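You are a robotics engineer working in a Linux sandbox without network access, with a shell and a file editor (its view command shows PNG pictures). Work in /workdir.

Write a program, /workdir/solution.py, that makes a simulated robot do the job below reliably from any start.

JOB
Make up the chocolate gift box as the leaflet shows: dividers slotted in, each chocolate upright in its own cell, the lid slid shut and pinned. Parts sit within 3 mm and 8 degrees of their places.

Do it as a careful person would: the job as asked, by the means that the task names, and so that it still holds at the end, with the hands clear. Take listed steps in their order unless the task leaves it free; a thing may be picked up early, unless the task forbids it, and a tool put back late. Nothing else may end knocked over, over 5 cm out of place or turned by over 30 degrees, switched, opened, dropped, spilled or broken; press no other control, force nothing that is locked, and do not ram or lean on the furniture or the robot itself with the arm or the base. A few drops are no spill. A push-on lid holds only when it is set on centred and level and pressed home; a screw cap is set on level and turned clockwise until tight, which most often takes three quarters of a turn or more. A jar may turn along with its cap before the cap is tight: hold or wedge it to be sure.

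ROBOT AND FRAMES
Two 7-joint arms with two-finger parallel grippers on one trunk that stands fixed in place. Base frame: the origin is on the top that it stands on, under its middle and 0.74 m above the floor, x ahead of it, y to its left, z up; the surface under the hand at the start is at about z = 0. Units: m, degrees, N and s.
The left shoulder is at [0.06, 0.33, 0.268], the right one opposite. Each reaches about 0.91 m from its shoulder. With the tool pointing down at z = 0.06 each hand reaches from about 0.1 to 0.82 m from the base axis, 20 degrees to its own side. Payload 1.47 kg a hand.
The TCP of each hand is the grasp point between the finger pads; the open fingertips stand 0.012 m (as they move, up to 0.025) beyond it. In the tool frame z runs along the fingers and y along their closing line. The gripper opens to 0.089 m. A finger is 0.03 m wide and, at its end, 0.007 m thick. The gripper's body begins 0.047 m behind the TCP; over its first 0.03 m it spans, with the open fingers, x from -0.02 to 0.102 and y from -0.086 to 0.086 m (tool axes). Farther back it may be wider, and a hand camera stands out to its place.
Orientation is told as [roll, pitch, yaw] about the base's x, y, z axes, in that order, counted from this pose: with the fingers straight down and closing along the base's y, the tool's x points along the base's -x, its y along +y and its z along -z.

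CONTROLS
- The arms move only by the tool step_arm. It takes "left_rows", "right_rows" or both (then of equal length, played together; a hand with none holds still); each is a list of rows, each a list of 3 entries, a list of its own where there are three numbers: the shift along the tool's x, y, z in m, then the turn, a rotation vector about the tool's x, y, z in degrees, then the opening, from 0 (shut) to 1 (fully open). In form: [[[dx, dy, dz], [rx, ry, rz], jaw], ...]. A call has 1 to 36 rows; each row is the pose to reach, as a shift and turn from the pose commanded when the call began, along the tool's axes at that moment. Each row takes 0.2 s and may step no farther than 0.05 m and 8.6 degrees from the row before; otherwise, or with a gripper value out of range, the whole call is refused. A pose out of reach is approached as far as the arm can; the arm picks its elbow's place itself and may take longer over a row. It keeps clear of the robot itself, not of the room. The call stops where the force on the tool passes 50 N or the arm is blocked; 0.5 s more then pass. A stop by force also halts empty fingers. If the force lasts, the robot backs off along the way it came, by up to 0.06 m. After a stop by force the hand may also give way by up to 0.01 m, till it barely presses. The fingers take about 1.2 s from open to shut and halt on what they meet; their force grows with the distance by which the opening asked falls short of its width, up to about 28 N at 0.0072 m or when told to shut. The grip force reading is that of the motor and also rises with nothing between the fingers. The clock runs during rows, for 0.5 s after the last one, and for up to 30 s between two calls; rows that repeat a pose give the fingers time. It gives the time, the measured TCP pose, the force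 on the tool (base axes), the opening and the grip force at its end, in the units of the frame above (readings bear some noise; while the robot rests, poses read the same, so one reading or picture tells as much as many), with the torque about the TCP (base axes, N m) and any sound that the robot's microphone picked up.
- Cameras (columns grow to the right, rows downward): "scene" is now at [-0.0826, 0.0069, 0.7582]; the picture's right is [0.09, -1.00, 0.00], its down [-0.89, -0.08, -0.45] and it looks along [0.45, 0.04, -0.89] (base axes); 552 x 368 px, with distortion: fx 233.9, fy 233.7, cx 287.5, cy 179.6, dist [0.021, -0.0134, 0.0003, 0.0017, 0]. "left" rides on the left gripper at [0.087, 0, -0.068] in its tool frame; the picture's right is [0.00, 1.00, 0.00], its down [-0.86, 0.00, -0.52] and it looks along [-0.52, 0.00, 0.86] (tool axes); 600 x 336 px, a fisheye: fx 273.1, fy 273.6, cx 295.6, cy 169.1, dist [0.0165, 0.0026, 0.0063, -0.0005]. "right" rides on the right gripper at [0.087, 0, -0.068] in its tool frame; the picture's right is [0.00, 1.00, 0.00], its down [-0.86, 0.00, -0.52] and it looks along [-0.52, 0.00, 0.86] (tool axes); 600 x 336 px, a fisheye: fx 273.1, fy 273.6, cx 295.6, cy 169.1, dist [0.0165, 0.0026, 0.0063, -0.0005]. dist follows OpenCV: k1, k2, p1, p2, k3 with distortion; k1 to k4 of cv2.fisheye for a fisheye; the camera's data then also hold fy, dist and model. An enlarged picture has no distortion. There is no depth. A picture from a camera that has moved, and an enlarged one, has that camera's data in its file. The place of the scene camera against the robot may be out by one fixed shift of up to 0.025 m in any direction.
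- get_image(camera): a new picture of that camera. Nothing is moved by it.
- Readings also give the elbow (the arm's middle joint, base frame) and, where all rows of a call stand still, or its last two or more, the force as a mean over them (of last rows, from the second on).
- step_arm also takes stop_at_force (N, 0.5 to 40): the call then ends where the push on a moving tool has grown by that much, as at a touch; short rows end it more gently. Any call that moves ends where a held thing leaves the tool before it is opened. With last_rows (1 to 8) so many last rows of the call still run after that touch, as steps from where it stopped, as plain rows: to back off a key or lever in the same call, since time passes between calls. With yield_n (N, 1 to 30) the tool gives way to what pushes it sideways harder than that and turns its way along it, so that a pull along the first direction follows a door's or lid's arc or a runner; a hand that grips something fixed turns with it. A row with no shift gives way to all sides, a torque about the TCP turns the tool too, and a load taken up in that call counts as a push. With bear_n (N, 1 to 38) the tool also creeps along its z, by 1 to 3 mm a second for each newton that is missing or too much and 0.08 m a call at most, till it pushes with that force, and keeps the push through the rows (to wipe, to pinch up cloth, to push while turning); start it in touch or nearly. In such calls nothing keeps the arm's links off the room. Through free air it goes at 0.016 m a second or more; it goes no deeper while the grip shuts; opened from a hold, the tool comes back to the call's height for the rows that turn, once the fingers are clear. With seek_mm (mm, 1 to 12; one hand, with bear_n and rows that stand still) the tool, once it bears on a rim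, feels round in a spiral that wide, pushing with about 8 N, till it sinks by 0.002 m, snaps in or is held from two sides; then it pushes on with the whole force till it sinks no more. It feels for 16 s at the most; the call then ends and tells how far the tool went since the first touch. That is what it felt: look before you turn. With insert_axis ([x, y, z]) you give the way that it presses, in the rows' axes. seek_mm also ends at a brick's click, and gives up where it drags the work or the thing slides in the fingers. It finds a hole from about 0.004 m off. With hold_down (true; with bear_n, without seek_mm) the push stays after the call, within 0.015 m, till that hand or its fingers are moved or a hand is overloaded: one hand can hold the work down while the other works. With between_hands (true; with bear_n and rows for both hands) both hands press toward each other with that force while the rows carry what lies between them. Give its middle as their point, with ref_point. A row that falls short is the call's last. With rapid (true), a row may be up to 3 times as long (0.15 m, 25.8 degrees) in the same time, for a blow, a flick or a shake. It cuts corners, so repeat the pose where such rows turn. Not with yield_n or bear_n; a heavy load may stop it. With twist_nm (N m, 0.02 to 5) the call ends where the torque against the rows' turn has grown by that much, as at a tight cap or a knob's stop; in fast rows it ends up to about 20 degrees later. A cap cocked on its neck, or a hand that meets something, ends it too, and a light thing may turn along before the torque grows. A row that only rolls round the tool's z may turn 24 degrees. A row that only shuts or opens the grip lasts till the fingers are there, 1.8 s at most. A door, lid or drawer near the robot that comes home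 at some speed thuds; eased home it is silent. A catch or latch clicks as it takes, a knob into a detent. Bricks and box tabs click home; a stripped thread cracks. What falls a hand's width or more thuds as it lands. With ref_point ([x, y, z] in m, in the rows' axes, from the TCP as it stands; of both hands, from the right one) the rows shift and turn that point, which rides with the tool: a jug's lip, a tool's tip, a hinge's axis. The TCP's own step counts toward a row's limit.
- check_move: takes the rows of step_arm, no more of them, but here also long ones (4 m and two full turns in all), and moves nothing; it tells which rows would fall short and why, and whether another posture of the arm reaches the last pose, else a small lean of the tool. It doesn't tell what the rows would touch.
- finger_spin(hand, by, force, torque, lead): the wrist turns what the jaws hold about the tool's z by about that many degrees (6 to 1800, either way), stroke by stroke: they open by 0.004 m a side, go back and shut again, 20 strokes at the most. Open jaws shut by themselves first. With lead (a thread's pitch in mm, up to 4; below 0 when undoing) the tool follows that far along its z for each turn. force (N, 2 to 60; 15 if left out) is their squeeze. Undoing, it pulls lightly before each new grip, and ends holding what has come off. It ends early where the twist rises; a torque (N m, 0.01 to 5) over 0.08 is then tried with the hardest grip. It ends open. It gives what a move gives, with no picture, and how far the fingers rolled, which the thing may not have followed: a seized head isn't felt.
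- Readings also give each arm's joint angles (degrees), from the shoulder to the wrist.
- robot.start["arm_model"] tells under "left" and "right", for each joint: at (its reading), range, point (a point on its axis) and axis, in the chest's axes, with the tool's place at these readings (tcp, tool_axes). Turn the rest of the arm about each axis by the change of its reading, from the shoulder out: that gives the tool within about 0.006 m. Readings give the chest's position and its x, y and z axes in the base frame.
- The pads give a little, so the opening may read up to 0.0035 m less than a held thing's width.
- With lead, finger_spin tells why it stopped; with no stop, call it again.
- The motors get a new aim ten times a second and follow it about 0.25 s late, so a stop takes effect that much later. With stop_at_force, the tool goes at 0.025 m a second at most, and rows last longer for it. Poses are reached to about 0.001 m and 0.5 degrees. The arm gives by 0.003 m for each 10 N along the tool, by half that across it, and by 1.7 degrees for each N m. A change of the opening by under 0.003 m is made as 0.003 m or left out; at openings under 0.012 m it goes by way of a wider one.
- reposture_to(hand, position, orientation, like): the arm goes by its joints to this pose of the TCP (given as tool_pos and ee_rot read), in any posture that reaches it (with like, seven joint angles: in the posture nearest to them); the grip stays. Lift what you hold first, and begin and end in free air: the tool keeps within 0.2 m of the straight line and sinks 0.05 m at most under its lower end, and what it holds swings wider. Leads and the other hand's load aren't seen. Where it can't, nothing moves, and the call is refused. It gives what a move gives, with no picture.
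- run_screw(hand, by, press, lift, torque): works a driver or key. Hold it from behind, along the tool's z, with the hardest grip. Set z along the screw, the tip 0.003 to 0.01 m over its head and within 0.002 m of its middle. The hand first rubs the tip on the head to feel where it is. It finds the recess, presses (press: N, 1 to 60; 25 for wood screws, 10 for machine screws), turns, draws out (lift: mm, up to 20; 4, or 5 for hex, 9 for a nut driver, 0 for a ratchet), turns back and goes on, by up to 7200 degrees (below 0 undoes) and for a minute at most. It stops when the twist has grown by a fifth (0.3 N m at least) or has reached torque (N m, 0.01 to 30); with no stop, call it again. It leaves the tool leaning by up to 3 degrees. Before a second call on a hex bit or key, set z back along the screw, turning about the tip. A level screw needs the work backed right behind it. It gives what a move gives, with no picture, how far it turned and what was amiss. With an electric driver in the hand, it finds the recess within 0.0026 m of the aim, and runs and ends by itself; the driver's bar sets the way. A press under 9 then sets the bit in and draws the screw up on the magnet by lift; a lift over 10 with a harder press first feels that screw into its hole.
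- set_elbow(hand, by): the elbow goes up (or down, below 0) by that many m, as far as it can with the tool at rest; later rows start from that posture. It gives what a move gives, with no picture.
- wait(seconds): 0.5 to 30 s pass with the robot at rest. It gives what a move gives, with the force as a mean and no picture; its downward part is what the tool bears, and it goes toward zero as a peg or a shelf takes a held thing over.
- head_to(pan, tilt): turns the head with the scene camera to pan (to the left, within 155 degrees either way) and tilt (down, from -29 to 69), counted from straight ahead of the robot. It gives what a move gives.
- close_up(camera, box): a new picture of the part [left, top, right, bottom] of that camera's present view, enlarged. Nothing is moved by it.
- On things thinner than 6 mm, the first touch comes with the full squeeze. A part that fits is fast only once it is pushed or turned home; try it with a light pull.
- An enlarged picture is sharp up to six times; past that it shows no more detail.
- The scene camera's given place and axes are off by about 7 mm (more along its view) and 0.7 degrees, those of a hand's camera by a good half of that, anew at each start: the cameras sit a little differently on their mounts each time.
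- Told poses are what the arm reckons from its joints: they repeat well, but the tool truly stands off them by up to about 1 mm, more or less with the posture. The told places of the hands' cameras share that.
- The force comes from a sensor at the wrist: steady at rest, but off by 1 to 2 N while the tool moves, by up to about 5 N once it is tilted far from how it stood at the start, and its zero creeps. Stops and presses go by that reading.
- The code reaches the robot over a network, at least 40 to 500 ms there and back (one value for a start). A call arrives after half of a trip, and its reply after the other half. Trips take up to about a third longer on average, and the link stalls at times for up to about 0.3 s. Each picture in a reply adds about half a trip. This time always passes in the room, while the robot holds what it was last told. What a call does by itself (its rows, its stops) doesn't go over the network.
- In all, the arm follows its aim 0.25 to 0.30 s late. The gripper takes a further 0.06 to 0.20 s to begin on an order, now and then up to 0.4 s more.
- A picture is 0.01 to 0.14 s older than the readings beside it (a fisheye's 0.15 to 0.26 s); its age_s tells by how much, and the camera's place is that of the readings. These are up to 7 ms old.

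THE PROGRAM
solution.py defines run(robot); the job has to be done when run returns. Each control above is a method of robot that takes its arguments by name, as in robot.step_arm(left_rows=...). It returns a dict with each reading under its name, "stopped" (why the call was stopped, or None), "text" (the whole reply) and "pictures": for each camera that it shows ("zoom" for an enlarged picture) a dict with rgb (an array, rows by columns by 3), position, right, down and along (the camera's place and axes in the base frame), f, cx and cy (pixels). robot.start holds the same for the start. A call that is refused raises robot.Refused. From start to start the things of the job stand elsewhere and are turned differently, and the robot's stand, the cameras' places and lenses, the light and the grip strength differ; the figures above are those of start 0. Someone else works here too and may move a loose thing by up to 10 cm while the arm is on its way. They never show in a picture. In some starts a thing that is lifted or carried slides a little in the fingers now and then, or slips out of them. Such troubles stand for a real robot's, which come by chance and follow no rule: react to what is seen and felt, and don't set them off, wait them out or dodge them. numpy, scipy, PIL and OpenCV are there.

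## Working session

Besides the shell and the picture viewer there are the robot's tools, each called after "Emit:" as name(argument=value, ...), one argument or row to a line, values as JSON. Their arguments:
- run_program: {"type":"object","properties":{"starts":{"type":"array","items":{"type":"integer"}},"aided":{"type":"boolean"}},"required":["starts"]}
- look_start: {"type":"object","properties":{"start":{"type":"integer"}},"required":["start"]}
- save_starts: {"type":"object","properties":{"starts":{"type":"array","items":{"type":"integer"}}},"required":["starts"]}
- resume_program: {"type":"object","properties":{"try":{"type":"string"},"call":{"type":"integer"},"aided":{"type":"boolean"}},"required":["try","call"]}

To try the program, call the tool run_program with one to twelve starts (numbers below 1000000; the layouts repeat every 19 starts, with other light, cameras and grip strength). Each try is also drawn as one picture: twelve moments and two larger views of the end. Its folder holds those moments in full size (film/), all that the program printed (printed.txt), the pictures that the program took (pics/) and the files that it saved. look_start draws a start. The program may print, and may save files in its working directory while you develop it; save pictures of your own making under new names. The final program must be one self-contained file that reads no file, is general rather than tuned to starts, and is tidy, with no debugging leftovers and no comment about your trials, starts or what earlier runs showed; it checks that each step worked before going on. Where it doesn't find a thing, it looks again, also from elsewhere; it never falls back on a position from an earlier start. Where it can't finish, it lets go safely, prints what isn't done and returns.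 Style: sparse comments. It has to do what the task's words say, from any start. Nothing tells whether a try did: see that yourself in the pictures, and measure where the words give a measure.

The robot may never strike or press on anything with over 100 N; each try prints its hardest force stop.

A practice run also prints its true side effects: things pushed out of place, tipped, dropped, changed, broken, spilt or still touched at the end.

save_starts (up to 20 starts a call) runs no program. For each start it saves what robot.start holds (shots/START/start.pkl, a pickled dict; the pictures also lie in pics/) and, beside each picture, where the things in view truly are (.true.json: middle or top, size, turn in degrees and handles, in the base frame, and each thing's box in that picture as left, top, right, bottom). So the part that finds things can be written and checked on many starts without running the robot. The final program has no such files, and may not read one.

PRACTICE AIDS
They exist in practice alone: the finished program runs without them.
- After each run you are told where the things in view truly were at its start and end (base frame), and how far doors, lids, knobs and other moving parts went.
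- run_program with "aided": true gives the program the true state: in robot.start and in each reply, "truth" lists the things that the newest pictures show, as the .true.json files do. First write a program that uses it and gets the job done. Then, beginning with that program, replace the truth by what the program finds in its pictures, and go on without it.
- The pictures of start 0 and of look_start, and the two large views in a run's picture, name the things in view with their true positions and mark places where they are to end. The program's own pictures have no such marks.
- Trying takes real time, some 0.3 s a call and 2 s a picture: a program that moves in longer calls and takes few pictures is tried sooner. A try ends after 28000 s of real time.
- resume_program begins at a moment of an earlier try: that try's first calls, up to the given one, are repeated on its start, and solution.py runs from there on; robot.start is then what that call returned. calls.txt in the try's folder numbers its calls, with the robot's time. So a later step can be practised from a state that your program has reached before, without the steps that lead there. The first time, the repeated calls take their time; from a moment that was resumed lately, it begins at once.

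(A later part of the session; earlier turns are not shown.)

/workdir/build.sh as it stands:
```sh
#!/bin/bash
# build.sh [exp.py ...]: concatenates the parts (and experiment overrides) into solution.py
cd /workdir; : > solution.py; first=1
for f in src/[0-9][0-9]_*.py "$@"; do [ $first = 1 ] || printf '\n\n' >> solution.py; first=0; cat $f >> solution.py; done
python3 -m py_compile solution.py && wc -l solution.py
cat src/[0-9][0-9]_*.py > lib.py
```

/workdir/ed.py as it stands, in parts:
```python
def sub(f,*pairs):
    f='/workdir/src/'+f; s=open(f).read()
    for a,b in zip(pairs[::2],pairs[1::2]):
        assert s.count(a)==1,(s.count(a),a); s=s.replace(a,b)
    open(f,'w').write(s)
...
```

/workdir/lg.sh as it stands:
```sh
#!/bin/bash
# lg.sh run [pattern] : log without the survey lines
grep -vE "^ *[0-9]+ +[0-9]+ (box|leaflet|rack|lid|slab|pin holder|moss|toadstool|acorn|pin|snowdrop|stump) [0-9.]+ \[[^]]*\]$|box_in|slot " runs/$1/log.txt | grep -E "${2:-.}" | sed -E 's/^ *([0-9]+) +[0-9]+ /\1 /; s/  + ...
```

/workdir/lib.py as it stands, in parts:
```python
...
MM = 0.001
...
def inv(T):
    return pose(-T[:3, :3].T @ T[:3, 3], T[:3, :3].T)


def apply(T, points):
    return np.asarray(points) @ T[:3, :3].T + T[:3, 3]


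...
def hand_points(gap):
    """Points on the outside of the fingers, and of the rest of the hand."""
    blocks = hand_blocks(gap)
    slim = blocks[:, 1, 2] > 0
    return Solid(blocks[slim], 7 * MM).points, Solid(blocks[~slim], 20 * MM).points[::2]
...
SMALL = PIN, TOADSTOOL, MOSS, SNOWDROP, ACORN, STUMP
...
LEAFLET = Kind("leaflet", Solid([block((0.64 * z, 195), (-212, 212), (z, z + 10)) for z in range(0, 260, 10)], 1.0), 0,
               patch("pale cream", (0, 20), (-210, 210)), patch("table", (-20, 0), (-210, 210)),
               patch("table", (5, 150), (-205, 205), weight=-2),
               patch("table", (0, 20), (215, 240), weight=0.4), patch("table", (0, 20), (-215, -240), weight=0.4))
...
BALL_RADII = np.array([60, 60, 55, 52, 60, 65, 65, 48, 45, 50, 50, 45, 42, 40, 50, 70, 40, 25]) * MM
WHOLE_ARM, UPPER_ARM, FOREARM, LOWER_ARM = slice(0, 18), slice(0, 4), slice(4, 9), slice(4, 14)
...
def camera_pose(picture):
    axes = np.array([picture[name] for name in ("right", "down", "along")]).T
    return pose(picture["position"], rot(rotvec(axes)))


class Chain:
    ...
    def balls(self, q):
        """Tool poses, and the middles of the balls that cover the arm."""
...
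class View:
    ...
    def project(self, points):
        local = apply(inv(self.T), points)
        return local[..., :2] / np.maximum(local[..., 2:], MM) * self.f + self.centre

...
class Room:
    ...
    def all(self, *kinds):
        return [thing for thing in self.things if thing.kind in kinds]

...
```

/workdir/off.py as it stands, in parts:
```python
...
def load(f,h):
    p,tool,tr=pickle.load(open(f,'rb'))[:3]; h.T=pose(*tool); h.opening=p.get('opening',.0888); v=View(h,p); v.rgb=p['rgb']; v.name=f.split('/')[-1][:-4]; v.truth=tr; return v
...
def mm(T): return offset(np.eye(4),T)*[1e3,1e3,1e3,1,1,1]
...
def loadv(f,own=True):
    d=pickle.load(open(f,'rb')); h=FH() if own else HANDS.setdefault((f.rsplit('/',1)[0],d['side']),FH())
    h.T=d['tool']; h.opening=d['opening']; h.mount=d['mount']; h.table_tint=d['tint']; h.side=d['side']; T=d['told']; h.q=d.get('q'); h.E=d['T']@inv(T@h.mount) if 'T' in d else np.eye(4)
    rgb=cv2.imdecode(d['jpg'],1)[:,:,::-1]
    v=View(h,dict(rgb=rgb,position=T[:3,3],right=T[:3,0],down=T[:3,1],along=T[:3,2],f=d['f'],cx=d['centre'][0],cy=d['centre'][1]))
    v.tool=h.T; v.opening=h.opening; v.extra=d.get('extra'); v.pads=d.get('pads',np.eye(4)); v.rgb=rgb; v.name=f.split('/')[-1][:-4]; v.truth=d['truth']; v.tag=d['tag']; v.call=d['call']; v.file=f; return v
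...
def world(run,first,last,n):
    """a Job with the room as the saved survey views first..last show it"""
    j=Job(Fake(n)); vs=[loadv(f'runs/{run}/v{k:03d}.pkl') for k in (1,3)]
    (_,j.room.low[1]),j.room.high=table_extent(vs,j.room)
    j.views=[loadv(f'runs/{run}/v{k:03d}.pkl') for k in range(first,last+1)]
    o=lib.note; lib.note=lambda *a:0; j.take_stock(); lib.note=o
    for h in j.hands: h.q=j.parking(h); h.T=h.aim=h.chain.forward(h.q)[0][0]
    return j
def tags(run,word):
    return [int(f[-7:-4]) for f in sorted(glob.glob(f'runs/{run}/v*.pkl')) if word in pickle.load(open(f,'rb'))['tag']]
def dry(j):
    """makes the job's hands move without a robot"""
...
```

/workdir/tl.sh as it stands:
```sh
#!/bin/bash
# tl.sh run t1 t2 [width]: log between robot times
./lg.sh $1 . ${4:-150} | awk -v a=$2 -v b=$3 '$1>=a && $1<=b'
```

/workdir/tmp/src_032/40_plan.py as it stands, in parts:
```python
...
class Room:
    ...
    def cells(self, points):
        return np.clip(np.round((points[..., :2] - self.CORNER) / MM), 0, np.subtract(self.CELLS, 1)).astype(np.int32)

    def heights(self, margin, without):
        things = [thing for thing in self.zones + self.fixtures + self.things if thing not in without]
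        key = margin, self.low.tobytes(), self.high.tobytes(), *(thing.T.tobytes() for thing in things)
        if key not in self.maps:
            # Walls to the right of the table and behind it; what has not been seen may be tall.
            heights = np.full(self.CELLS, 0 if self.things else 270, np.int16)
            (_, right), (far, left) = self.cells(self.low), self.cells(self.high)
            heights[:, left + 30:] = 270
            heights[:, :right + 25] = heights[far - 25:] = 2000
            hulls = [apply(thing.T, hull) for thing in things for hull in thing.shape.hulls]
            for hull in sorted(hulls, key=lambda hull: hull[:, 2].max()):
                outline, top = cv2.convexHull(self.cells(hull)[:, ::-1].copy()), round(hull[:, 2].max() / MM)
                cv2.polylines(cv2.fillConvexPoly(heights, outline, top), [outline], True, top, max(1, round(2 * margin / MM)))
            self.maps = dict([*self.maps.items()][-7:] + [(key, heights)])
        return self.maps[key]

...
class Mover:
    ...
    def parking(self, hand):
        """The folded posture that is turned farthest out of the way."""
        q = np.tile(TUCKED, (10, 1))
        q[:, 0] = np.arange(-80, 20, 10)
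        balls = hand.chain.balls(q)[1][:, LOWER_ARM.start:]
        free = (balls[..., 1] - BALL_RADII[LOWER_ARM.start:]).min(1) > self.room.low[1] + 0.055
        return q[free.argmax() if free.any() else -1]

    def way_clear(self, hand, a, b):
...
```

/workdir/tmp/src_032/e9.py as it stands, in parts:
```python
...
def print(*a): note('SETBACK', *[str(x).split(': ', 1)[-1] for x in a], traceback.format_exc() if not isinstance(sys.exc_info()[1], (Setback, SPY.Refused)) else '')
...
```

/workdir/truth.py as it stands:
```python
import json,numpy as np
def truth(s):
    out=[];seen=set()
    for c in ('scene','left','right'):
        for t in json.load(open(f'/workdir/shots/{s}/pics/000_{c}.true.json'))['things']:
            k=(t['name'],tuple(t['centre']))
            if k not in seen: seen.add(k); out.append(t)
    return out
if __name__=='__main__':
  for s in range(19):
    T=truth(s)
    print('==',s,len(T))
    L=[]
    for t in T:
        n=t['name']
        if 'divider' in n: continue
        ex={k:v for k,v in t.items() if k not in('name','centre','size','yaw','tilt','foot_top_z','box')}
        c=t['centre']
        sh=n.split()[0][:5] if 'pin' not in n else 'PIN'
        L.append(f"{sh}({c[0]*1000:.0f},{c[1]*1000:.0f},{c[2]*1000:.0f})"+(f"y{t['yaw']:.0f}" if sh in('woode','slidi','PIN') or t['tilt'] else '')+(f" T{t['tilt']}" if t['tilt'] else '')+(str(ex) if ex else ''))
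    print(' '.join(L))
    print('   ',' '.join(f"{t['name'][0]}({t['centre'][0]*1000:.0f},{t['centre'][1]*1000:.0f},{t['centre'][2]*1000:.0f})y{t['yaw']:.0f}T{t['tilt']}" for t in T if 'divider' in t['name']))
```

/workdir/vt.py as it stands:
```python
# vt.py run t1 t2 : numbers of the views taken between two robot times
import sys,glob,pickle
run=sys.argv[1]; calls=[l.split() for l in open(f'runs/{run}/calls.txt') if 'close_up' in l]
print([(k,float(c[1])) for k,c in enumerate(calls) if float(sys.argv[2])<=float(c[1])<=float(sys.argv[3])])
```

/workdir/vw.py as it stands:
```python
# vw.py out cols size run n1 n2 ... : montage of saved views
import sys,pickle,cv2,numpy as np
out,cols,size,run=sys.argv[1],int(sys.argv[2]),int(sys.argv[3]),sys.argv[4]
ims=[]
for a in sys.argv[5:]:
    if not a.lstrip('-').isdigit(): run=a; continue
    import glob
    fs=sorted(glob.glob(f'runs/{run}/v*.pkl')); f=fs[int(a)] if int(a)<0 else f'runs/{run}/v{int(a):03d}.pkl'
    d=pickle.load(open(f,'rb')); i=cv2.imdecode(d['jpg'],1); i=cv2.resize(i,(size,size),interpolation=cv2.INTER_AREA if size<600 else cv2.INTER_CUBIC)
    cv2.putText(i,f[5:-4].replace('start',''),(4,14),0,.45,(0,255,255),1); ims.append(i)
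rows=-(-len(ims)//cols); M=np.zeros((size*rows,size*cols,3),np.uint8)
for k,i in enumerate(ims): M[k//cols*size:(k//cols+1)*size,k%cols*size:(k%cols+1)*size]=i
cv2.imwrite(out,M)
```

```bash
cd /workdir && cat > tmp/e.py <<'EOF'
import sys; sys.path.insert(0,'/workdir')
from ed import *
sub('40_plan.py','''        free = (balls[..., 1] - BALL_RADII[LOWER_ARM.start:]).min(1) > self.room.low[1] + 0.055
        return q[free.argmax() if free.any() else -1]
''','''        clearance = (balls[..., 1] - BALL_RADII[LOWER_ARM.start:]).min(1) - self.room.low[1]
        return q[np.minimum(clearance, 0.055).argmax()]
''','''self.cells(self.low), self.cells(self.high)
            heights[:, left + 30:] = 270
            heights[:, :right + 25] = heights[far - 25:] = 2000''','''self.cells(self.low + margin + 15 * MM), self.cells(self.high - margin - 15 * MM)
            heights[:, left + 50:] = 270
            heights[:, :right] = heights[far:] = 2000''')
EOF
python3 tmp/e.py; ./build.sh; grep -h "slipped" runs/0{26,27,31,32}_*/log.txt | sed -E 's/.*the (.*) slipped.*/\1/' | sort | uniq -c; ./lg.sh 032_start188 . 140 | grep -B8 -A1 "slipped"; python3 vt.py 032_start188 800 905
```

```text
2117 solution.py
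      1 acorn
      2 lid
      2 long divider
      7 moss
      2 pin
      4 short divider
      3 snowdrop
      8 stump
      8 toadstool
471 true-est snowdrop [0.48 0.77 0.02] tilt 0 0 
471 STEP stump [ 0. 44.] 
482 inspect stump [414.98 339.76 11.99] tilt 0 share 0.87 lead 0.55
487 approach stump left 170.0 0.0 0.0 0.0 cost 0.0
487 refit stump [-0.79 -0.1 -0.82 -0.17 -0.46 0. ] 0.77
487 true-est stump [0.32 0.42 0.01] tilt 0 0 
493 grasp stump 0.0275 0.0264 7.5 [ 0. -0.7 0.1]
495 stop step_arm 281 stopped in row 4 (left hand): the held thing left the tool
495 SETBACK the stump slipped out of the fingers. 
495 STEP stump [ 0. 44.] 
--
805 true-est moss [ 0.2 0.14 -0.25] tilt 0 0 
805 STEP stump [ 47. -44.] 
815 inspect stump [239.76 113.66 12.06] tilt 1 share 0.85 lead 0.58
820 approach stump left 160.0 0.0 10.0 0.0 cost 8.8
820 refit stump [-0.54 -0.09 -0.59 -0.21 -0.38 0. ] 0.84
820 true-est stump [ 0.49 0.54 -0.06] tilt 0 0 
826 grasp stump 0.0275 0.0264 8.2 [ 0. -1.1 0.2]
829 stop reposture_to 492 stopped (left hand): the held thing left the tool
829 SETBACK the stump slipped out of the fingers. 
829 STEP stump [ 47. -44.] 
[(103, 804.7), (104, 811.5), (105, 814.7), (106, 820.1), (107, 837.2), (108, 840.1), (109, 849.3), (110, 852.3), (111, 870.7), (112, 873.3), (113, 875.7), (114, 889.4), (115, 893.8), (116, 899.9)]
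```

```bash
cd /workdir && python3 vw.py tmp/o.png 2 500 032_start188 116 124; sed -n 488,496p runs/032_start188/calls.txt; python3 - <<'EOF'
import pickle
for k in (106,107,116):
    d=pickle.load(open(f'/workdir/runs/032_start188/v{k:03d}.pkl','rb')); print(d['tool'][:3,3],[(t['centre'],t['tilt']) for t in d['truth'] if 'stump' in t['name']])
EOF
for r in runs/0{17,18,19,21,26,27,31,32}_*; do awk -v r=${r#runs/} '/ grasp /{t=$1; w=$4} /left the tool/{ if (t) printf "%s:%s:%s+%d ", r, w, substr($4,1,4), $1-t; t=0}' $r/log.txt; done
```

```text
488 821.2 s step_arm
489 823.9 s step_arm
490 825.7 s step_arm
491 827.1 s step_arm
492 829.0 s reposture_to
493 831.3 s reposture_to
494 833.4 s reposture_to
495 836.0 s reposture_to
496 837.1 s wait
[0.23052781 0.11678676 0.08672417] [([0.24, 0.114, 0.012], 0), ([0.363, -0.009, 0.017], 0)]
[ 0.25491525 -0.40051501  0.35826488] [([0.278, -0.01, 0.036], 148), ([0.363, -0.009, 0.017], 0)]
[ 0.31166425 -0.05176097  0.14043803] [([0.278, -0.01, 0.036], 148), ([0.363, -0.009, 0.017], 0)]
017_start1:snowdrop:repo+3 017_start10:long:step+1 017_start2:acorn:step+9 017_start28:acorn:step+1 017_start7:acorn:repo+2 017_start9:lid:step+1 018_start0:acorn:step+39 018_start0:moss:step+39 018_start10:acorn:repo+4 018_start10:lid:repo+41 018_start5:stump:step+2 018_start9:pin:step+8 021_start17:toadstool:repo+4 021_start4:long:step+2 021_start4:toadstool:step+1 021_start4:acorn:repo+8 021_start4:toadstool:step+2 021_start4:lid:step+8 027_start62:toadstool:repo+3 027_start72:stump:step+1 027_start72:stump:repo+4 027_start75:toadstool:step+2 027_start75:lid:repo+3 027_start80:snowdrop:repo+9 027_start98:moss:step+1 027_start98:moss:step+1 027_start98:moss:step+1 027_start98:moss:step+1 027_start98:moss:step+1 027_start98:moss:step+1 031_start117:short:repo+3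 031_start117:snowdrop:repo+3 031_start117:stump:repo+4 031_start118:short:repo+3 031_start118:toadstool:step+2 031_start136:long:repo+3 031_start137:toadstool:repo+4 031_start156:acorn:repo+6 031_start156:stump:step+2 031_start87:snowdrop:repo+3 031_start87:toadstool:repo+4 032_start172:short:step+2 032_start178:short:repo+3 032_start178:stump:repo+4 032_start178:toadstool:repo+3 032_start178:pin:step+6 032_start180:moss:repo+4 032_start180:toadstool:repo+4 032_start180:lid:step+2 032_start183:long:repo+3 032_start183:stump:step+2 032_start188:stump:step+2 032_start188:stump:repo+3 032_start189:toadstool:step+1 032_start189:pin:repo+6 awk: fatal: cannot open file `runs/019_start14/log.txt' for reading: No such file or directory
```

View /workdir/tmp/o.png

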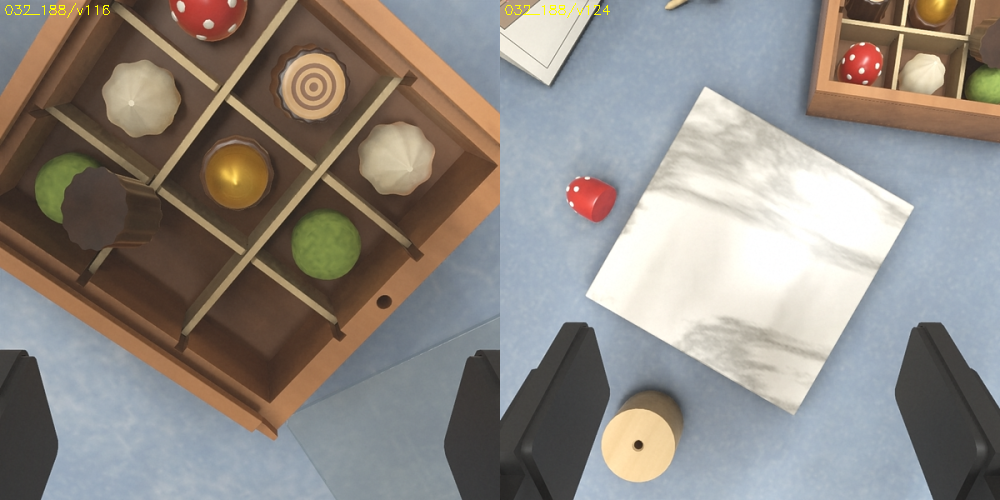

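```bash
cd /workdir; ./tl.sh 032_start182 1060 1082 130; echo; ./tl.sh 032_start177 588 598 130; echo; ./tl.sh 032_start183 150 240 130 | grep -v "refit box" | head -50
```

```text
1065 approach toadstool right 180.0 85.0 9.0 4.0 cost 11.2
1065 refit toadstool [ 0.59 0.04 -0.78 -0.08 -0.08 0. ] 1.0
1065 true-est toadstool [ 0.12 -0.65 0.38] tilt 95 96 
1071 grasp toadstool 0.0278 0.0272 10.6 [ 0.3 -0.5 0.8]
1079 stop reposture_to 599 stopped (right hand): the arm was blocked (hand on something outside)
1079 SETBACK the right arm was stopped on its way. 
1079 STEP toadstool [ 0. -44.] 

595 grasp moss 0.0282 0.0157 0.0 [-0.1 0.3 0.2]
597 SETBACK the fingers missed the moss. 
597 STEP moss [47. 0.] 

150 cal worst 1.6
152 cal right [ 1.54 -2.38 -2.38 0.09 -0.49 0.03] [-0. -0.04 -0.02 -0. -0.02 0.09 0.08] [354.1 -27.6 -88.03]
169 refit rack [ 0.17 0.13 0.13 -0.01 -0.02 -0.21] 0.94
177 approach long divider right 0.0 -20.0 0.0 -6.0 cost 12.7
177 refit long divider [ 0.16 -0.29 0.02 -0. -0. 0.01] 0.97
184 grasp long divider 0.003 0.0029 23.9 [-0.2 0.1 -0.1]
190 refit long divider [ 1.05 -0.08 -4.05 0.01 -0.11 0.24] 0.86
190 true-est long divider [-0.14 -1.49 1.49] tilt 2 0 dyaw -0.2
190 rel [ 0.17 -0.01 61.55 0.17 -0.03 0.25]
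193 refit long divider [ 0.07 0.01 -0.17 0. -0.16 -0.01] 0.88
193 true-est long divider [-0.03 -2.18 1.15] tilt 2 0 dyaw -0.2
193 rel [-0.13 -0.03 47.9 0.18 -0.16 0.22]
201 stop step_arm 89 stopped in row 27 (right hand): touch
201 down 0 left 20.6
201 refit long divider [-0.18 -0.65 0.21 -0.04 -0.11 -0.06] 0.63
201 true-est long divider [ 0.19 -2.66 0.27] tilt 10 0 dyaw 0.1
201 rel [-0.97 -0.26 20.62 0.04 -0.04 -0.09]
207 stop step_arm 92 stopped in row 5 (right hand): touch
207 down 1 left 19.9
207 refit long divider [ 0.15 0.55 0.2 -0.06 0.08 0.08] 0.65
207 true-est long divider [ 0.24 -3.1 -0.23] tilt 11 0 dyaw 0.0
207 rel [-0.27 -0.69 20.13 -0.05 0.04 -0. ]
212 stop step_arm 95 stopped in row 9 (right hand): touch
212 down 2 left 17.2
212 refit long divider [ 0.24 -0.02 0.62 0.02 0.11 -0.23] 0.74
212 true-est long divider [ 0.44 -3.78 -1.92] tilt 14 0 dyaw 0.1
212 rel [ 0.59 0.45 17.71 -0.02 0.26 -0.13]
218 stop step_arm 98 stopped in row 5 (right hand): touch
218 down 3 left 17.2
218 refit long divider [ 0.29 0.05 0.2 -0. 0.36 0. ] 0.7
218 true-est long divider [ 0.41 -4.03 -1.54] tilt 13 0 dyaw 0.1
218 rel [ 1.84 -0.63 17.61 -0.03 0.5 -0.15]
222 stop step_arm 101 stopped in row 6 (right hand): touch
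222 down 4 left 18.0
222 refit long divider [-0.21 -0.1 -0.2 0. 0.02 0.01] 0.49
222 true-est long divider [-0.25 -3.83 -1.79] tilt 13 0 dyaw 0.2
222 rel [-0.41 0. 17.61 -0.12 -0.17 -0.16]
228 stop step_arm 104 stopped in row 5 (right hand): touch
228 down 5 left 17.5
228 refit long divider [-0. 0.43 -0.38 -0.05 0.23 0.16] 0.71
228 true-est long divider [ 0.33 -3.81 -1.31] tilt 13 0 dyaw -0.2
228 rel [ 1.11 -0.36 17.18 0.02 0.06 0.09]
232 stop step_arm 107 stopped in row 5 (right hand): touch
232 down 6 left 17.0
232 refit long divider [ 0.25 -0.11 0.11 -0.04 0.18 -0.04] 0.61
232 true-est long divider [ 0.82 -4.36 -1.22] tilt 13 0 dyaw -0.1
232 rel [ 0.66 0.04 17.1 -0.01 0.21 0.05]
238 stop step_arm 110 stopped in row 4 (right hand): touch
238 down 7 left 17.0
238 refit long divider [ 0.09 -0.07 -0.12 -0.08 0.05 0.24] 0.68
```

```bash
cd /workdir && ./tl.sh 032_start189 1235 1300 130; echo; ./tl.sh 032_start178 1100 1143 130; echo;  ./tl.sh 032_start178 1620 1805 130 | grep -v "refit box"
```

```text
1235 set down [386.91 200.39 10.07] tilt 78 drop 0.1
1246 inspect pin [386.44 200.6 10.3 ] tilt 78 share 0.93 lead 0.29
1254 approach pin left 0.0 -35.0 -10.0 5.0 cost 1.5
1254 refit pin [ 1.1 0.03 -0.48 -0.19 -0.09 0. ] 0.98
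1254 true-est pin [ 0.86 0.83 -0.81] tilt 78 78 
1260 grasp pin 0.0179 0.0175 16.3 [-0.1 0.8 0.2]
1266 refit pin [ 1.09 -0.36 0.03 -0.61 -5.67 0. ] 0.8
1266 refit box [ 0.15 0.13 -0.62 -0.08 -0.1 0.04] 0.72
1266 true-est pin [-1.27 1.36 2.2 ] tilt 1 6 
1269 stop step_arm 738 stopped in row 6 (left hand): touch
1269 pin left 17.6 [0.4 1. 1.1]
1273 stop step_arm 741 stopped in row 6 (left hand): touch
1273 pin left 17.6 [0.4 1. 0.9]
1277 stop step_arm 744 stopped in row 6 (left hand): touch
1277 pin left 17.3 [0.3 1. 1.1]
1282 stop step_arm 747 stopped in row 10 (left hand): touch
1282 pin left 2.5 [0.1 1.3 0.9]
1296 refit box [-0.1 0.07 0.39 0.05 0.14 -0.03] 0.66
1296 refit pin [-1.24 -1.13 8.08 -0.18 0.12 -0. ] 0.24
1296 SETBACK the pin is not to be seen in its place. 
1296 STEP pin [74.3 0. ] 

1106 inspect stump [261.14 333.71 12.16] tilt 2 share 0.81 lead 0.32
1113 approach stump left 180.0 0.0 -10.0 0.0 cost 8.8
1113 refit stump [-0.28 -0.21 -0.32 0.18 -0.41 -0. ] 0.86
1113 true-est stump [-0.09 -0.51 -0.16] tilt 0 0 
1119 grasp stump 0.0275 0.0265 7.6 [0.9 0.3 0.8]
1125 refit stump [ 2.5 -0.03 -1.31 -0.56 -4.08 0. ] 0.5
1125 refit box [-0.48 0.38 0.35 -0.07 0.05 -0.01] 0.82
1125 true-est stump [-1.42 -0.84 -1.84] tilt 0 4 
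1125 miss [ 1.74 -1.79 0. ] clear [0.46]
1129 left 0.0 [-0.18 -0.09 10.43]
1142 refit box [ 0.19 -0.13 -0.1 0.03 -0.04 0.05] 0.9
1142 refit stump [ 1.51 -2.24 -0.25 0.97 1.06 -0. ] 0.6
1142 CHECK stump [ 1.51 -2.24 -0.25 0.97 1.06 -0. ]
1142 true-est stump [1.02 1. 0.03] tilt 0 1 
1142 SETBACK the left hand finds no free way. 
1142 STEP stump [ 47. -44.] 

1628 inspect pin [373.07 297.14 10.37] tilt 78 share 0.94 lead 0.81
1637 approach pin left 310.0 -30.0 12.0 5.0 cost 10.5
1637 refit pin [0. 0. 0. 0. 0. 0.] 0.0
1637 SETBACK the pin is not where it should be. 
1637 STEP pin [74.3 0. ] 
1695 refit pin [-1.3 -0.07 3.76 0.03 0.22 -0. ] 0.18
1706 inspect pin [373.3 297.06 10.43] tilt 78 share 0.95 lead 0.84
1712 approach pin left 120.0 0.0 0.0 5.0 cost 10.1
1712 refit pin [ 0.08 0.22 -0.25 -0.03 0.07 -0. ] 0.96
1712 true-est pin [ 0.18 0.19 -0.89] tilt 78 78 
1716 stop step_arm 928 stopped in row 11 (left hand): touch
1716 SETBACK the fingers met something beside the pin. 
1716 STEP pin [74.3 0. ] 
1767 refit pin [ 0.4 0.46 -0.7 0.03 -0.23 -0. ] 0.2
1783 inspect pin [373.22 297.49 10.32] tilt 78 share 0.95 lead 0.84
1790 approach pin left 170.0 0.0 -12.0 5.0 cost 7.4
1790 refit pin [ 0.21 -0.26 -0.25 0. 0.04 -0. ] 0.99
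1790 true-est pin [ 0.21 0.2 -0.83] tilt 78 78 
1797 grasp pin 0.018 0.018 12.1 [0.7 0.3 1.5]
1803 stop step_arm 975 stopped in row 2 (left hand): the held thing left the tool
1803 SETBACK the pin slipped out of the fingers. 
1803 STEP pin [74.3 0. ] 
```

```bash
cd /workdir && python3 vt.py 032_start178 1620 1800; python3 vt.py 032_start182 1060 1095;  python3 vt.py 032_start189 1262 1297; sed -n 594,604p runs/032_start182/calls.txt; ls runs/032_start182 | grep -v pkl; ls runs/032_start182/film | head -20
```

```text
[(199, 1624.3), (200, 1628.7), (201, 1637.6), (202, 1645.8), (203, 1649.5), (204, 1658.9), (205, 1661.9), (206, 1676.5), (207, 1688.7), (208, 1694.8), (209, 1701.9), (210, 1706.2), (211, 1712.0), (212, 1726.7), (213, 1729.8), (214, 1739.5), (215, 1743.3), (216, 1757.2), (217, 1761.4), (218, 1767.0), (219, 1778.3), (220, 1783.0), (221, 1790.3)]
[(123, 1065.3)]
[(155, 1266.5), (156, 1289.7), (157, 1295.7)]
594 1066.5 s step_arm
595 1069.2 s step_arm
596 1071.1 s step_arm
597 1072.6 s step_arm
598 1076.8 s reposture_to
599 1078.8 s reposture_to
600 1082.7 s reposture_to
601 1082.8 s check_move
602 1083.9 s step_arm
603 1086.6 s step_arm
604 1088.3 s step_arm
calls.txt
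film
film.png
log.txt
pics
printed.txt
solution.py
00_0s.png
01_35s.png
02_104s.png
03_165s.png
04_233s.png
05_367s.png
06_511s.png
07_784s.png
08_919s.png
09_1077s.png
10_1331s.png
11_1529s.png
```

```bash
cd /workdir && python3 vw.py tmp/o1.png 3 400 032_start178 201 211 221; python3 vw.py tmp/o2.png 2 400 032_start189 155 157; python3 - <<'EOF'
import cv2,numpy as np
a=cv2.imread('/workdir/tmp/o1.png'); b=cv2.imread('/workdir/tmp/o2.png'); c=cv2.imread('/workdir/runs/032_start182/film/09_1077s.png'); print(c.shape)
cv2.imwrite('/workdir/tmp/o.png',np.vstack([a,np.hstack([b,cv2.resize(c,(400,400))])]))
EOF
```

```text
(400, 640, 3)
```

View /workdir/tmp/o.png

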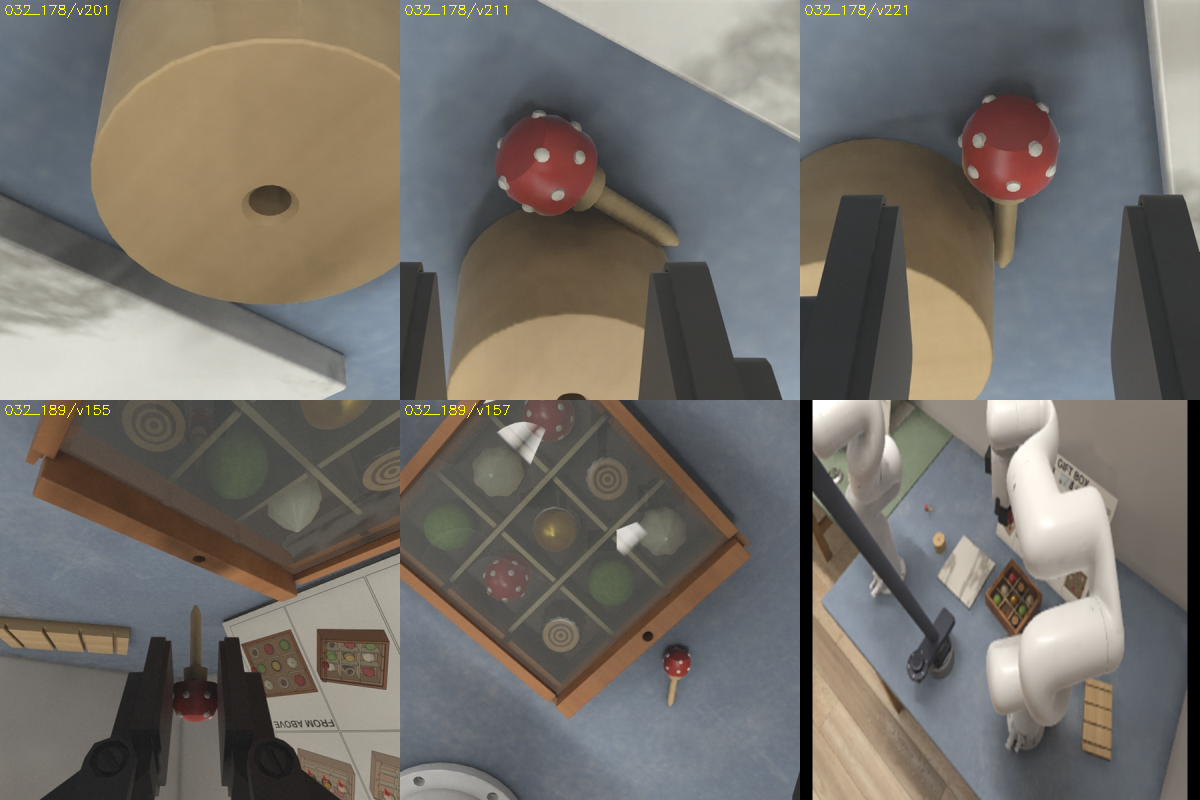

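View /workdir/runs/032_start182/film/09_1077s.png

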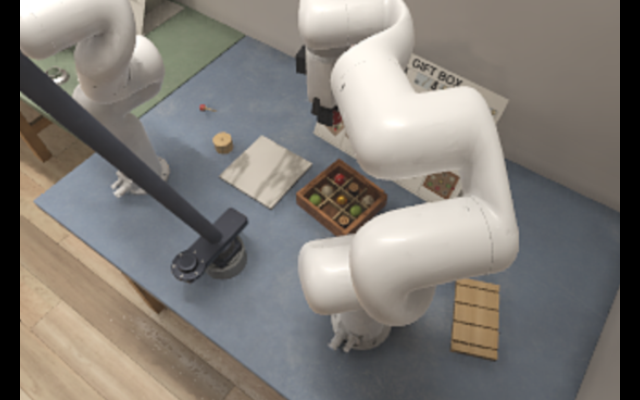

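```bash
cd /workdir && cat > solution.py <<'EOF'
import pickle
def run(robot):
    s = robot.start
    print({k: s[k] for k in s if k.startswith('right') or k in ('stopped',)})
    robot.get_image(camera='right'); robot.get_image(camera='scene')
EOF
```

```text
(no output)
```

Emit:
resume_program(
  try="032_start182",
  call=599,
  aided=true,
)

```text
start 182: the program ran to its end; ended at 1079 s after 2 calls; force stops 0; side effects: bb sweet is still touched; picture: runs/033_start182/film.png
truly, at the start (base frame, m): wooden chocolate box middle [0.278, -0.129, 0.023], turned -98.0 degrees; long divider middle [0.143, -0.546, 0.019], turned -68.0 degrees; long divider middle [0.182, -0.53, 0.019], turned -68.0 degrees; short divider middle [0.221, -0.514, 0.019], turned -68.0 degrees; short divider middle [0.259, -0.498, 0.019], turned -68.0 degrees; moss chocolate middle [0.238, 0.313, 0.013], turned 18.0 degrees; toadstool chocolate middle [0.348, 0.054, 0.014], turned 21.0 degrees; stump chocolate middle [0.271, 0.132, 0.024], turned 100.0 degrees; snowdrop chocolate middle [0.126, 0.178, 0.014], turned 135.0 degrees; acorn chocolate middle [0.101, -0.092, 0.015], turned -31.0 degrees; moss chocolate middle [0.141, -0.174, 0.013], turned -169.0 degrees; toadstool chocolate middle [0.318, -0.033, 0.013], turned -4.0 degrees; stump chocolate middle [0.363, 0.198, 0.012], turned -167.0 degrees; snowdrop chocolate middle [0.191, 0.15, 0.026], turned 27.0 degrees; sliding lid middle [0.242, -0.328, 0.009], turned -97.0 degrees; toadstool lock pin middle [0.324, 0.358, 0.006], turned -151.0 degrees
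truly, at the end (base frame, m): wooden chocolate box middle [0.278, -0.13, 0.023], turned -98.0 degrees; short divider middle [0.274, -0.153, 0.015], turned 172.0 degrees; short divider middle [0.281, -0.106, 0.015], turned -8.0 degrees; moss chocolate middle [0.271, -0.176, 0.018], turned -77.0 degrees; toadstool chocolate middle [0.327, -0.09, 0.019], turned -120.0 degrees; stump chocolate middle [0.227, -0.17, 0.017], turned -8.0 degrees; snowdrop chocolate middle [0.283, -0.083, 0.019], turned 77.0 degrees; acorn chocolate middle [0.278, -0.13, 0.02], turned -86.0 degrees; moss chocolate middle [0.241, -0.078, 0.018], turned 10.0 degrees; toadstool chocolate middle [0.366, -0.545, 0.128], turned -37.0 degrees; stump chocolate middle [0.32, -0.136, 0.017], turned 128.0 degrees; snowdrop chocolate middle [0.315, -0.182, 0.019], turned 100.0 degrees; sliding lid middle [0.242, -0.328, 0.009], turned -97.0 degrees; toadstool lock pin middle [0.324, 0.358, 0.006], turned -151.0 degrees; divider rack middle [0.2, -0.522, 0.008], turned -68.0 degrees; middle fountain tier middle [0.192, 0.695, 0.02], turned -90.0 degrees
{'stopped': 'stopped (right hand): the arm was blocked (hand on something outside); the commanded pose is now the measured one', 'right_tool_pos': [0.384, -0.5272, 0.1293], 'right_ee_rot': [0.7, 52.9, 47.2], 'right_wrist_force': [0.9, 0.8, 0.6], 'right_moment': [0.01, -0.02, -0.04], 'right_opening': 0.0272, 'right_grasp_force': 10.4, 'right_joint angles': [-5.5, 14.6, -2.3, 124.6, -40.4, 80.9, 146.8], 'right_elbow': [0.184, -0.3439, 0.538]}
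```

```bash
cd /workdir && ./build.sh; ls runs/033_start182/pics runs/033_start182/film | tail -22 | tr '\n' ' '; cat > tmp/k.py <<'EOF'
from off import *
t=tags('032_start182','overview'); print(t)
a=[k for k in t if k<123][-4:]
j=dry(world('032_start182',a[0],a[3],11)); print(j.room.low,[ (t.kind.name,mm(t.T)[[0,1,5]]) for t in j.room.things if t.kind not in SMALL])
q=np.array([-5.5, 14.6, -2.3, 124.6, -40.4, 80.9, 146.8]); T,b=j.right.chain.balls(q)
print(b[0,9:].T*1e3); print((b[0,:,1]-BALL_RADII)*1e3)
P=apply(T[0],hand_points(.027)[1]); print(P.min(0),P.max(0))
EOF
python3 tmp/k.py
```

```text
2117 solution.py
runs/033_start182/film: 00_0s.png 01_35s.png 02_85s.png 03_143s.png 04_207s.png 05_296s.png 06_367s.png 07_511s.png 08_706s.png 09_871s.png 10_1019s.png 11_1079s.png  runs/033_start182/pics: 655_right.json 655_right.png 656_scene.json 656_scene.png [4, 5, 6, 7, 70, 71, 72, 73, 124, 125, 126, 127]
[-0.06 -0.74] [('box', array([ 277.08, -129.  ,   82.  ])), ('leaflet', array([ 412., -145.,   -3.])), ('rack', array([ 200.94, -521.94,  112.  ])), ('lid', array([ 242.11, -326.05,  -97.  ])), ('slab', array([248.  ,  84.16,   0.  ])), ('pin holder', array([248.42, 230.17,   0.  ])), ('rack with dividers', array([ 200.94, -521.94,  112.  ]))]
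[[ 482.86  463.63  519.08  494.42  469.75  445.09  417.68  387.54  386.14]
 [-424.62 -383.81 -385.2  -411.21 -437.21 -463.21 -492.11 -523.89 -526.29]
 [ 351.44  329.88  277.95  250.74  223.53  196.32  166.08  132.83  239.25]]
[-389.98 -330.25 -327.66 -386.55 -403.94 -508.03 -514.69 -414.69 -462.01 -474.62 -433.81 -430.2  -453.21 -477.21 -513.21 -562.11 -563.89 -551.29]
[ 0.36 -0.55  0.13] [ 0.51 -0.4   0.27]
```

```bash
cd /workdir && python3 - <<'EOF'
import cv2,numpy as np
a=cv2.imread('runs/033_start182/pics/656_scene.png'); b=cv2.imread('runs/033_start182/pics/655_right.png')
cv2.imwrite('tmp/o.png',np.hstack([cv2.resize(a,(672,448)),cv2.resize(b,(800,448))]))
EOF
```

```text
(no output)
```

View /workdir/tmp/o.png

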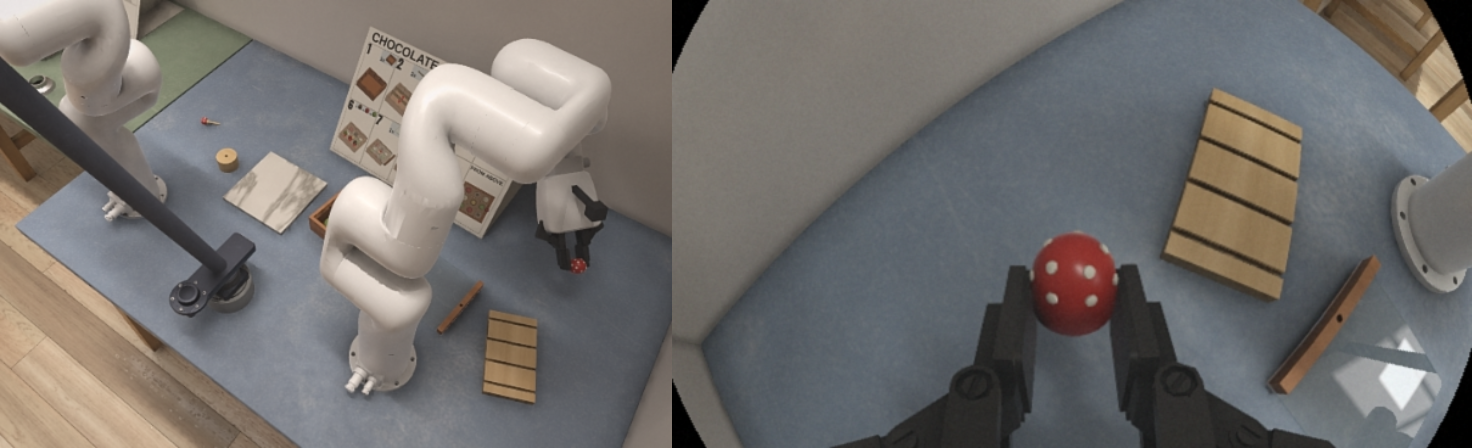

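```bash
cd /workdir && cat >> tmp/k.py <<'EOF'
print([(t['name'],t['centre'],t.get('size')) for t in truth(11) if not any(w in t['name'] for w in ('choc','divider'))])
L=j.room.all(LEAFLET)[0]; ims=[]
for k in (1,3):
    v=loadv(f'runs/032_start182/v{k:03d}.pkl'); im=v.rgb[:,:,::-1].copy()
    P=apply(L.T,[(x,y,z) for y in (-.212,.212) for x,z in [(.64*z,z) for z in np.arange(0,.26,.05)]+[(.195,0),(.195,.26)]])
    for p in v.project(P): cv2.circle(im,tuple(np.int32(p)),3,(0,0,255),-1)
    ims.append(im)
import json
c=json.load(open('runs/033_start182/pics/656_scene.json')); print({k:c[k] for k in c if k not in('right','down','along')})
im=cv2.imread('runs/033_start182/pics/656_scene.png'); C=camera_pose(c); K=np.array([[c['f'],0,c['cx']],[0,c['f'],c['cy']],[0,0,1]])
im=cv2.resize(im,None,fx=3,fy=3,interpolation=cv2.INTER_CUBIC)
pr=lambda P: cv2.projectPoints(apply(inv(C),P),np.zeros(3),np.zeros(3),K,np.array(c['dist']))[0][:,0]*3+1
for p in pr(P): cv2.circle(im,tuple(np.int32(p)),4,(0,0,255),-1)
for p,r,B in zip(pr(b[0]),BALL_RADII,b[0]): cv2.circle(im,tuple(np.int32(p)),int(3*c['f']*r/apply(inv(C),B)[2]),(0,200,0),1)
cv2.imwrite('tmp/o.png',np.hstack([ims[0],im[20:620,750:1600]]))
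EOF
python3 tmp/k.py | tail -2
```

```text
[('sliding lid', [0.242, -0.328, 0.009], [0.156, 0.142, 0.018]), ('toadstool lock pin', [0.324, 0.358, 0.006], [0.018, 0.018, 0.048])]
{'position': [-0.2697, -0.5045, 0.9765], 'f': 443.0, 'cx': 287.5, 'cy': 179.6, 'fy': 442.6, 'dist': [0.021, -0.0134, 0.0003, 0.0017, 0], 'model': 'radial', 'age_s': 0.029}
```

View /workdir/tmp/o.png

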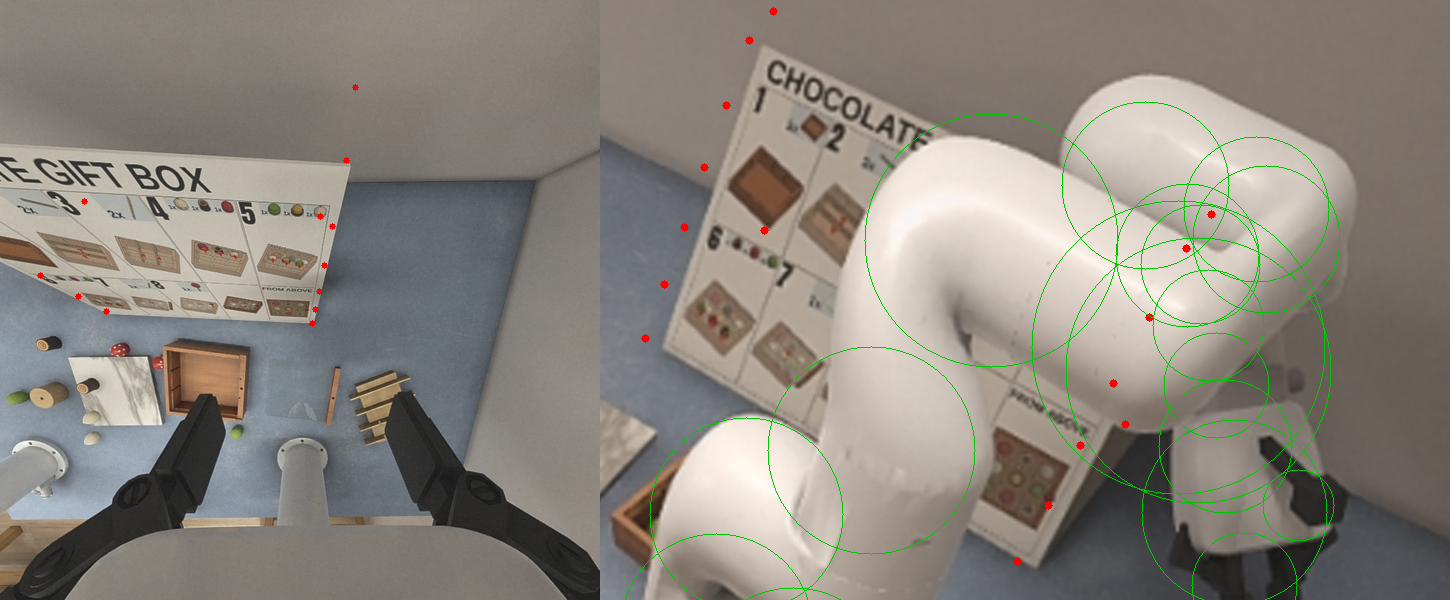

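```bash
cd /workdir; grep -h "SETBACK" runs/0{26,27,31,32}_*/log.txt | grep -v slipped | sed -E 's/.*SETBACK //; s/\. *$//; s/(acorn|moss|stump|snowdrop|toadstool)/C/' | sort | uniq -c | sort -rn; for r in runs/0{26,27,31,32}_*; do awk -v r=${r#runs/} '/approach pin/{a=$7" "$8} /refit pin/{gsub(/[\[\]]/," ");p=$9; x=$5; s=$11} /true-est pin/{t=$(NF-1)"/"$NF} /pin left/{ if (a!="") printf "\n%s lean/aside %s dx %s dpitch %s sh %s tilt %s:", substr(r,10),a,x,p,s,t; a=""; printf " %s",$5}' $r/log.txt; done
```

```text
     20 the right hand finds no free way
     14 no C is to be seen
     12 the left hand finds no free way
     11 the C is not where it should be
      7 there is no room for the fingers beside the C
      3 the fingers missed the C
      2 the fingers met something beside the C
      1 the right hand was stopped as it rose
      1 the right arm was stopped on its way
      1 the pin is not where it should be
      1 the pin is not to be seen in its place
      1 the long divider does not go into its slots
      1 the left hand was stopped as it rose
      1 the fingers met something beside the pin
      1 the box is not where it should be
      1 the C is not where it was

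38 lean/aside -10.0 -10.0 dx  dpitch  sh  tilt : left 0.0
39 lean/aside -35.0 -7.0 dx  dpitch  sh  tilt : left 0.0
40 lean/aside -35.0 -10.0 dx  dpitch  sh  tilt : left 0.0
43 lean/aside -30.0 5.0 dx  dpitch  sh  tilt : left
43 lean/aside -20.0 -10.0 dx 0.73 dpitch -0.28 sh 0.99 tilt 78/79: left 0.0
45 lean/aside 0.0 0.0 dx  dpitch  sh  tilt : left
45 lean/aside -25.0 -10.0 dx 0. dpitch -0.38 sh 0.94 tilt 78/76: left 0.0
46 lean/aside 0.0 0.0 dx  dpitch  sh  tilt : left 0.0
47 lean/aside -30.0 5.0 dx  dpitch  sh  tilt : left
47 lean/aside -30.0 -10.0 dx 0.37 dpitch -0.02 sh 0.99 tilt 78/77: left 0.0
48 lean/aside -15.0 -10.0 dx -0.25 dpitch 0.8 sh 0.9 tilt 1/1: 0.0
49 lean/aside 0.0 0.0 dx  dpitch  sh  tilt : left
49 lean/aside -25.0 -10.0 dx 0.63 dpitch -0.18 sh 0.95 tilt 78/78: left 0.0
52 lean/aside -15.0 -7.0 dx  dpitch  sh  tilt : left 0.0
62 lean/aside -30.0 5.0 dx  dpitch  sh  tilt : left
62 lean/aside -25.0 -10.0 dx 0.32 dpitch -0.12 sh 0.99 tilt 78/78: left 0.0
65 lean/aside 0.0 0.0 dx  dpitch  sh  tilt : left 14.5 14.5 0.0
67 lean/aside -15.0 -10.0 dx 0.89 dpitch 0.82 sh 0.88 tilt 0/1: 0.0
68 lean/aside 0.0 0.0 dx  dpitch  sh  tilt : left
68 lean/aside -30.0 -10.0 dx 0.39 dpitch -0.22 sh 0.96 tilt 78/78: left 17.8 13.1 3.7
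70 lean/aside 0.0 0.0 dx  dpitch  sh  tilt : left
70 lean/aside -15.0 -10.0 dx 0.47 dpitch 0.28 sh 0.94 tilt 78/78: left 0.0
72 lean/aside 0.0 0.0 dx  dpitch  sh  tilt : left
72 lean/aside -30.0 -10.0 dx 1.03 dpitch -0.14 sh 0.92 tilt 78/78: left 0.0
73 lean/aside -30.0 -10.0 dx  dpitch  sh  tilt : left 0.0
75 lean/aside -15.0 0.0 dx  dpitch  sh  tilt : left
75 lean/aside -35.0 -10.0 dx 0.48 dpitch -0.06 sh 1.0 tilt 78/78: left 0.0
79 lean/aside 0.0 0.0 dx  dpitch  sh  tilt : left
79 lean/aside -35.0 -10.0 dx 0.43 dpitch 0.19 sh 0.99 tilt 78/78: left 17.0 17.0 16.9 16.9 2.3
118 lean/aside -30.0 5.0 dx  dpitch  sh  tilt : left
118 lean/aside -25.0 -10.0 dx 0.23 dpitch -0.21 sh 1.0 tilt 78/78: left 0.0
136 lean/aside -15.0 -10.0 dx  dpitch  sh  tilt : left 0.0
137 lean/aside -30.0 9.0 dx  dpitch  sh  tilt : left
137 lean/aside -25.0 -10.0 dx -0.47 dpitch -0.27 sh 0.99 tilt 78/78: left 0.0
155 lean/aside -15.0 -10.0 dx  dpitch  sh  tilt : left 0.0
156 lean/aside -30.0 5.0 dx  dpitch  sh  tilt : left
156 lean/aside -35.0 -10.0 dx -0.1 dpitch -0.26 sh 1.0 tilt 78/78: left 0.0
87 lean/aside 0.0 0.0 dx  dpitch  sh  tilt : left
87 lean/aside -25.0 -10.0 dx 0.98 dpitch -0.04 sh 0.94 tilt 78/79: left 0.0
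99 lean/aside -30.0 5.0 dx  dpitch  sh  tilt : left
99 lean/aside -35.0 -7.0 dx 0.09 dpitch -0.21 sh 1.0 tilt 78/78: left 0.0
171 lean/aside -15.0 -10.0 dx  dpitch  sh  tilt : left 0.0
172 lean/aside -20.0 -10.0 dx  dpitch  sh  tilt : left 0.0
173 lean/aside 0.0 0.0 dx  dpitch  sh  tilt : left
173 lean/aside -35.0 -10.0 dx 0.81 dpitch -0.1 sh 0.94 tilt 78/78: left 0.0
177 lean/aside -25.0 -10.0 dx  dpitch  sh  tilt : left 0.0
178 lean/aside -30.0 12.0 dx  dpitch  sh  tilt : left
178 lean/aside 0.0 0.0 dx -1.3 dpitch 0.22 sh 0.18 tilt : left
178 lean/aside 0.0 -12.0 dx 0.4 dpitch -0.23 sh 0.2 tilt 78/78: left
178 lean/aside -25.0 -10.0 dx -1.12 dpitch 0.33 sh 0.2 tilt 78/78: left 0.0
180 lean/aside -30.0 5.0 dx  dpitch  sh  tilt : left
180 lean/aside -35.0 -7.0 dx 0.81 dpitch -0.25 sh 1.0 tilt 78/79: left 0.0
182 lean/aside 0.0 0.0 dx  dpitch  sh  tilt : left
182 lean/aside -15.0 -10.0 dx 0.64 dpitch -0.13 sh 0.94 tilt 78/78: left 0.0
183 lean/aside 0.0 0.0 dx  dpitch  sh  tilt : left
183 lean/aside -25.0 -10.0 dx 0.34 dpitch -0.2 sh 0.94 tilt 78/78: left 0.0
184 lean/aside 0.0 0.0 dx  dpitch  sh  tilt : left
184 lean/aside -20.0 -10.0 dx 0.57 dpitch 0.1 sh 0.97 tilt 78/78: left 0.0
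189 lean/aside -15.0 0.0 dx  dpitch  sh  tilt : left
189 lean/aside 0.0 0.0 dx 0.3 dpitch -0.09 sh 0.99 tilt 78/78: left
189 lean/aside 0.0 0.0 dx 1.44 dpitch -0.09 sh 0.97 tilt 78/78: left
189 lean/aside -35.0 -10.0 dx 0.77 dpitch 0.06 sh 0.99 tilt 78/78: left 17.6 17.6 17.3 2.5
189 lean/aside -20.0 -10.0 dx 0.18 dpitch -0.52 sh 0.86 tilt 1/1: 0.0
```

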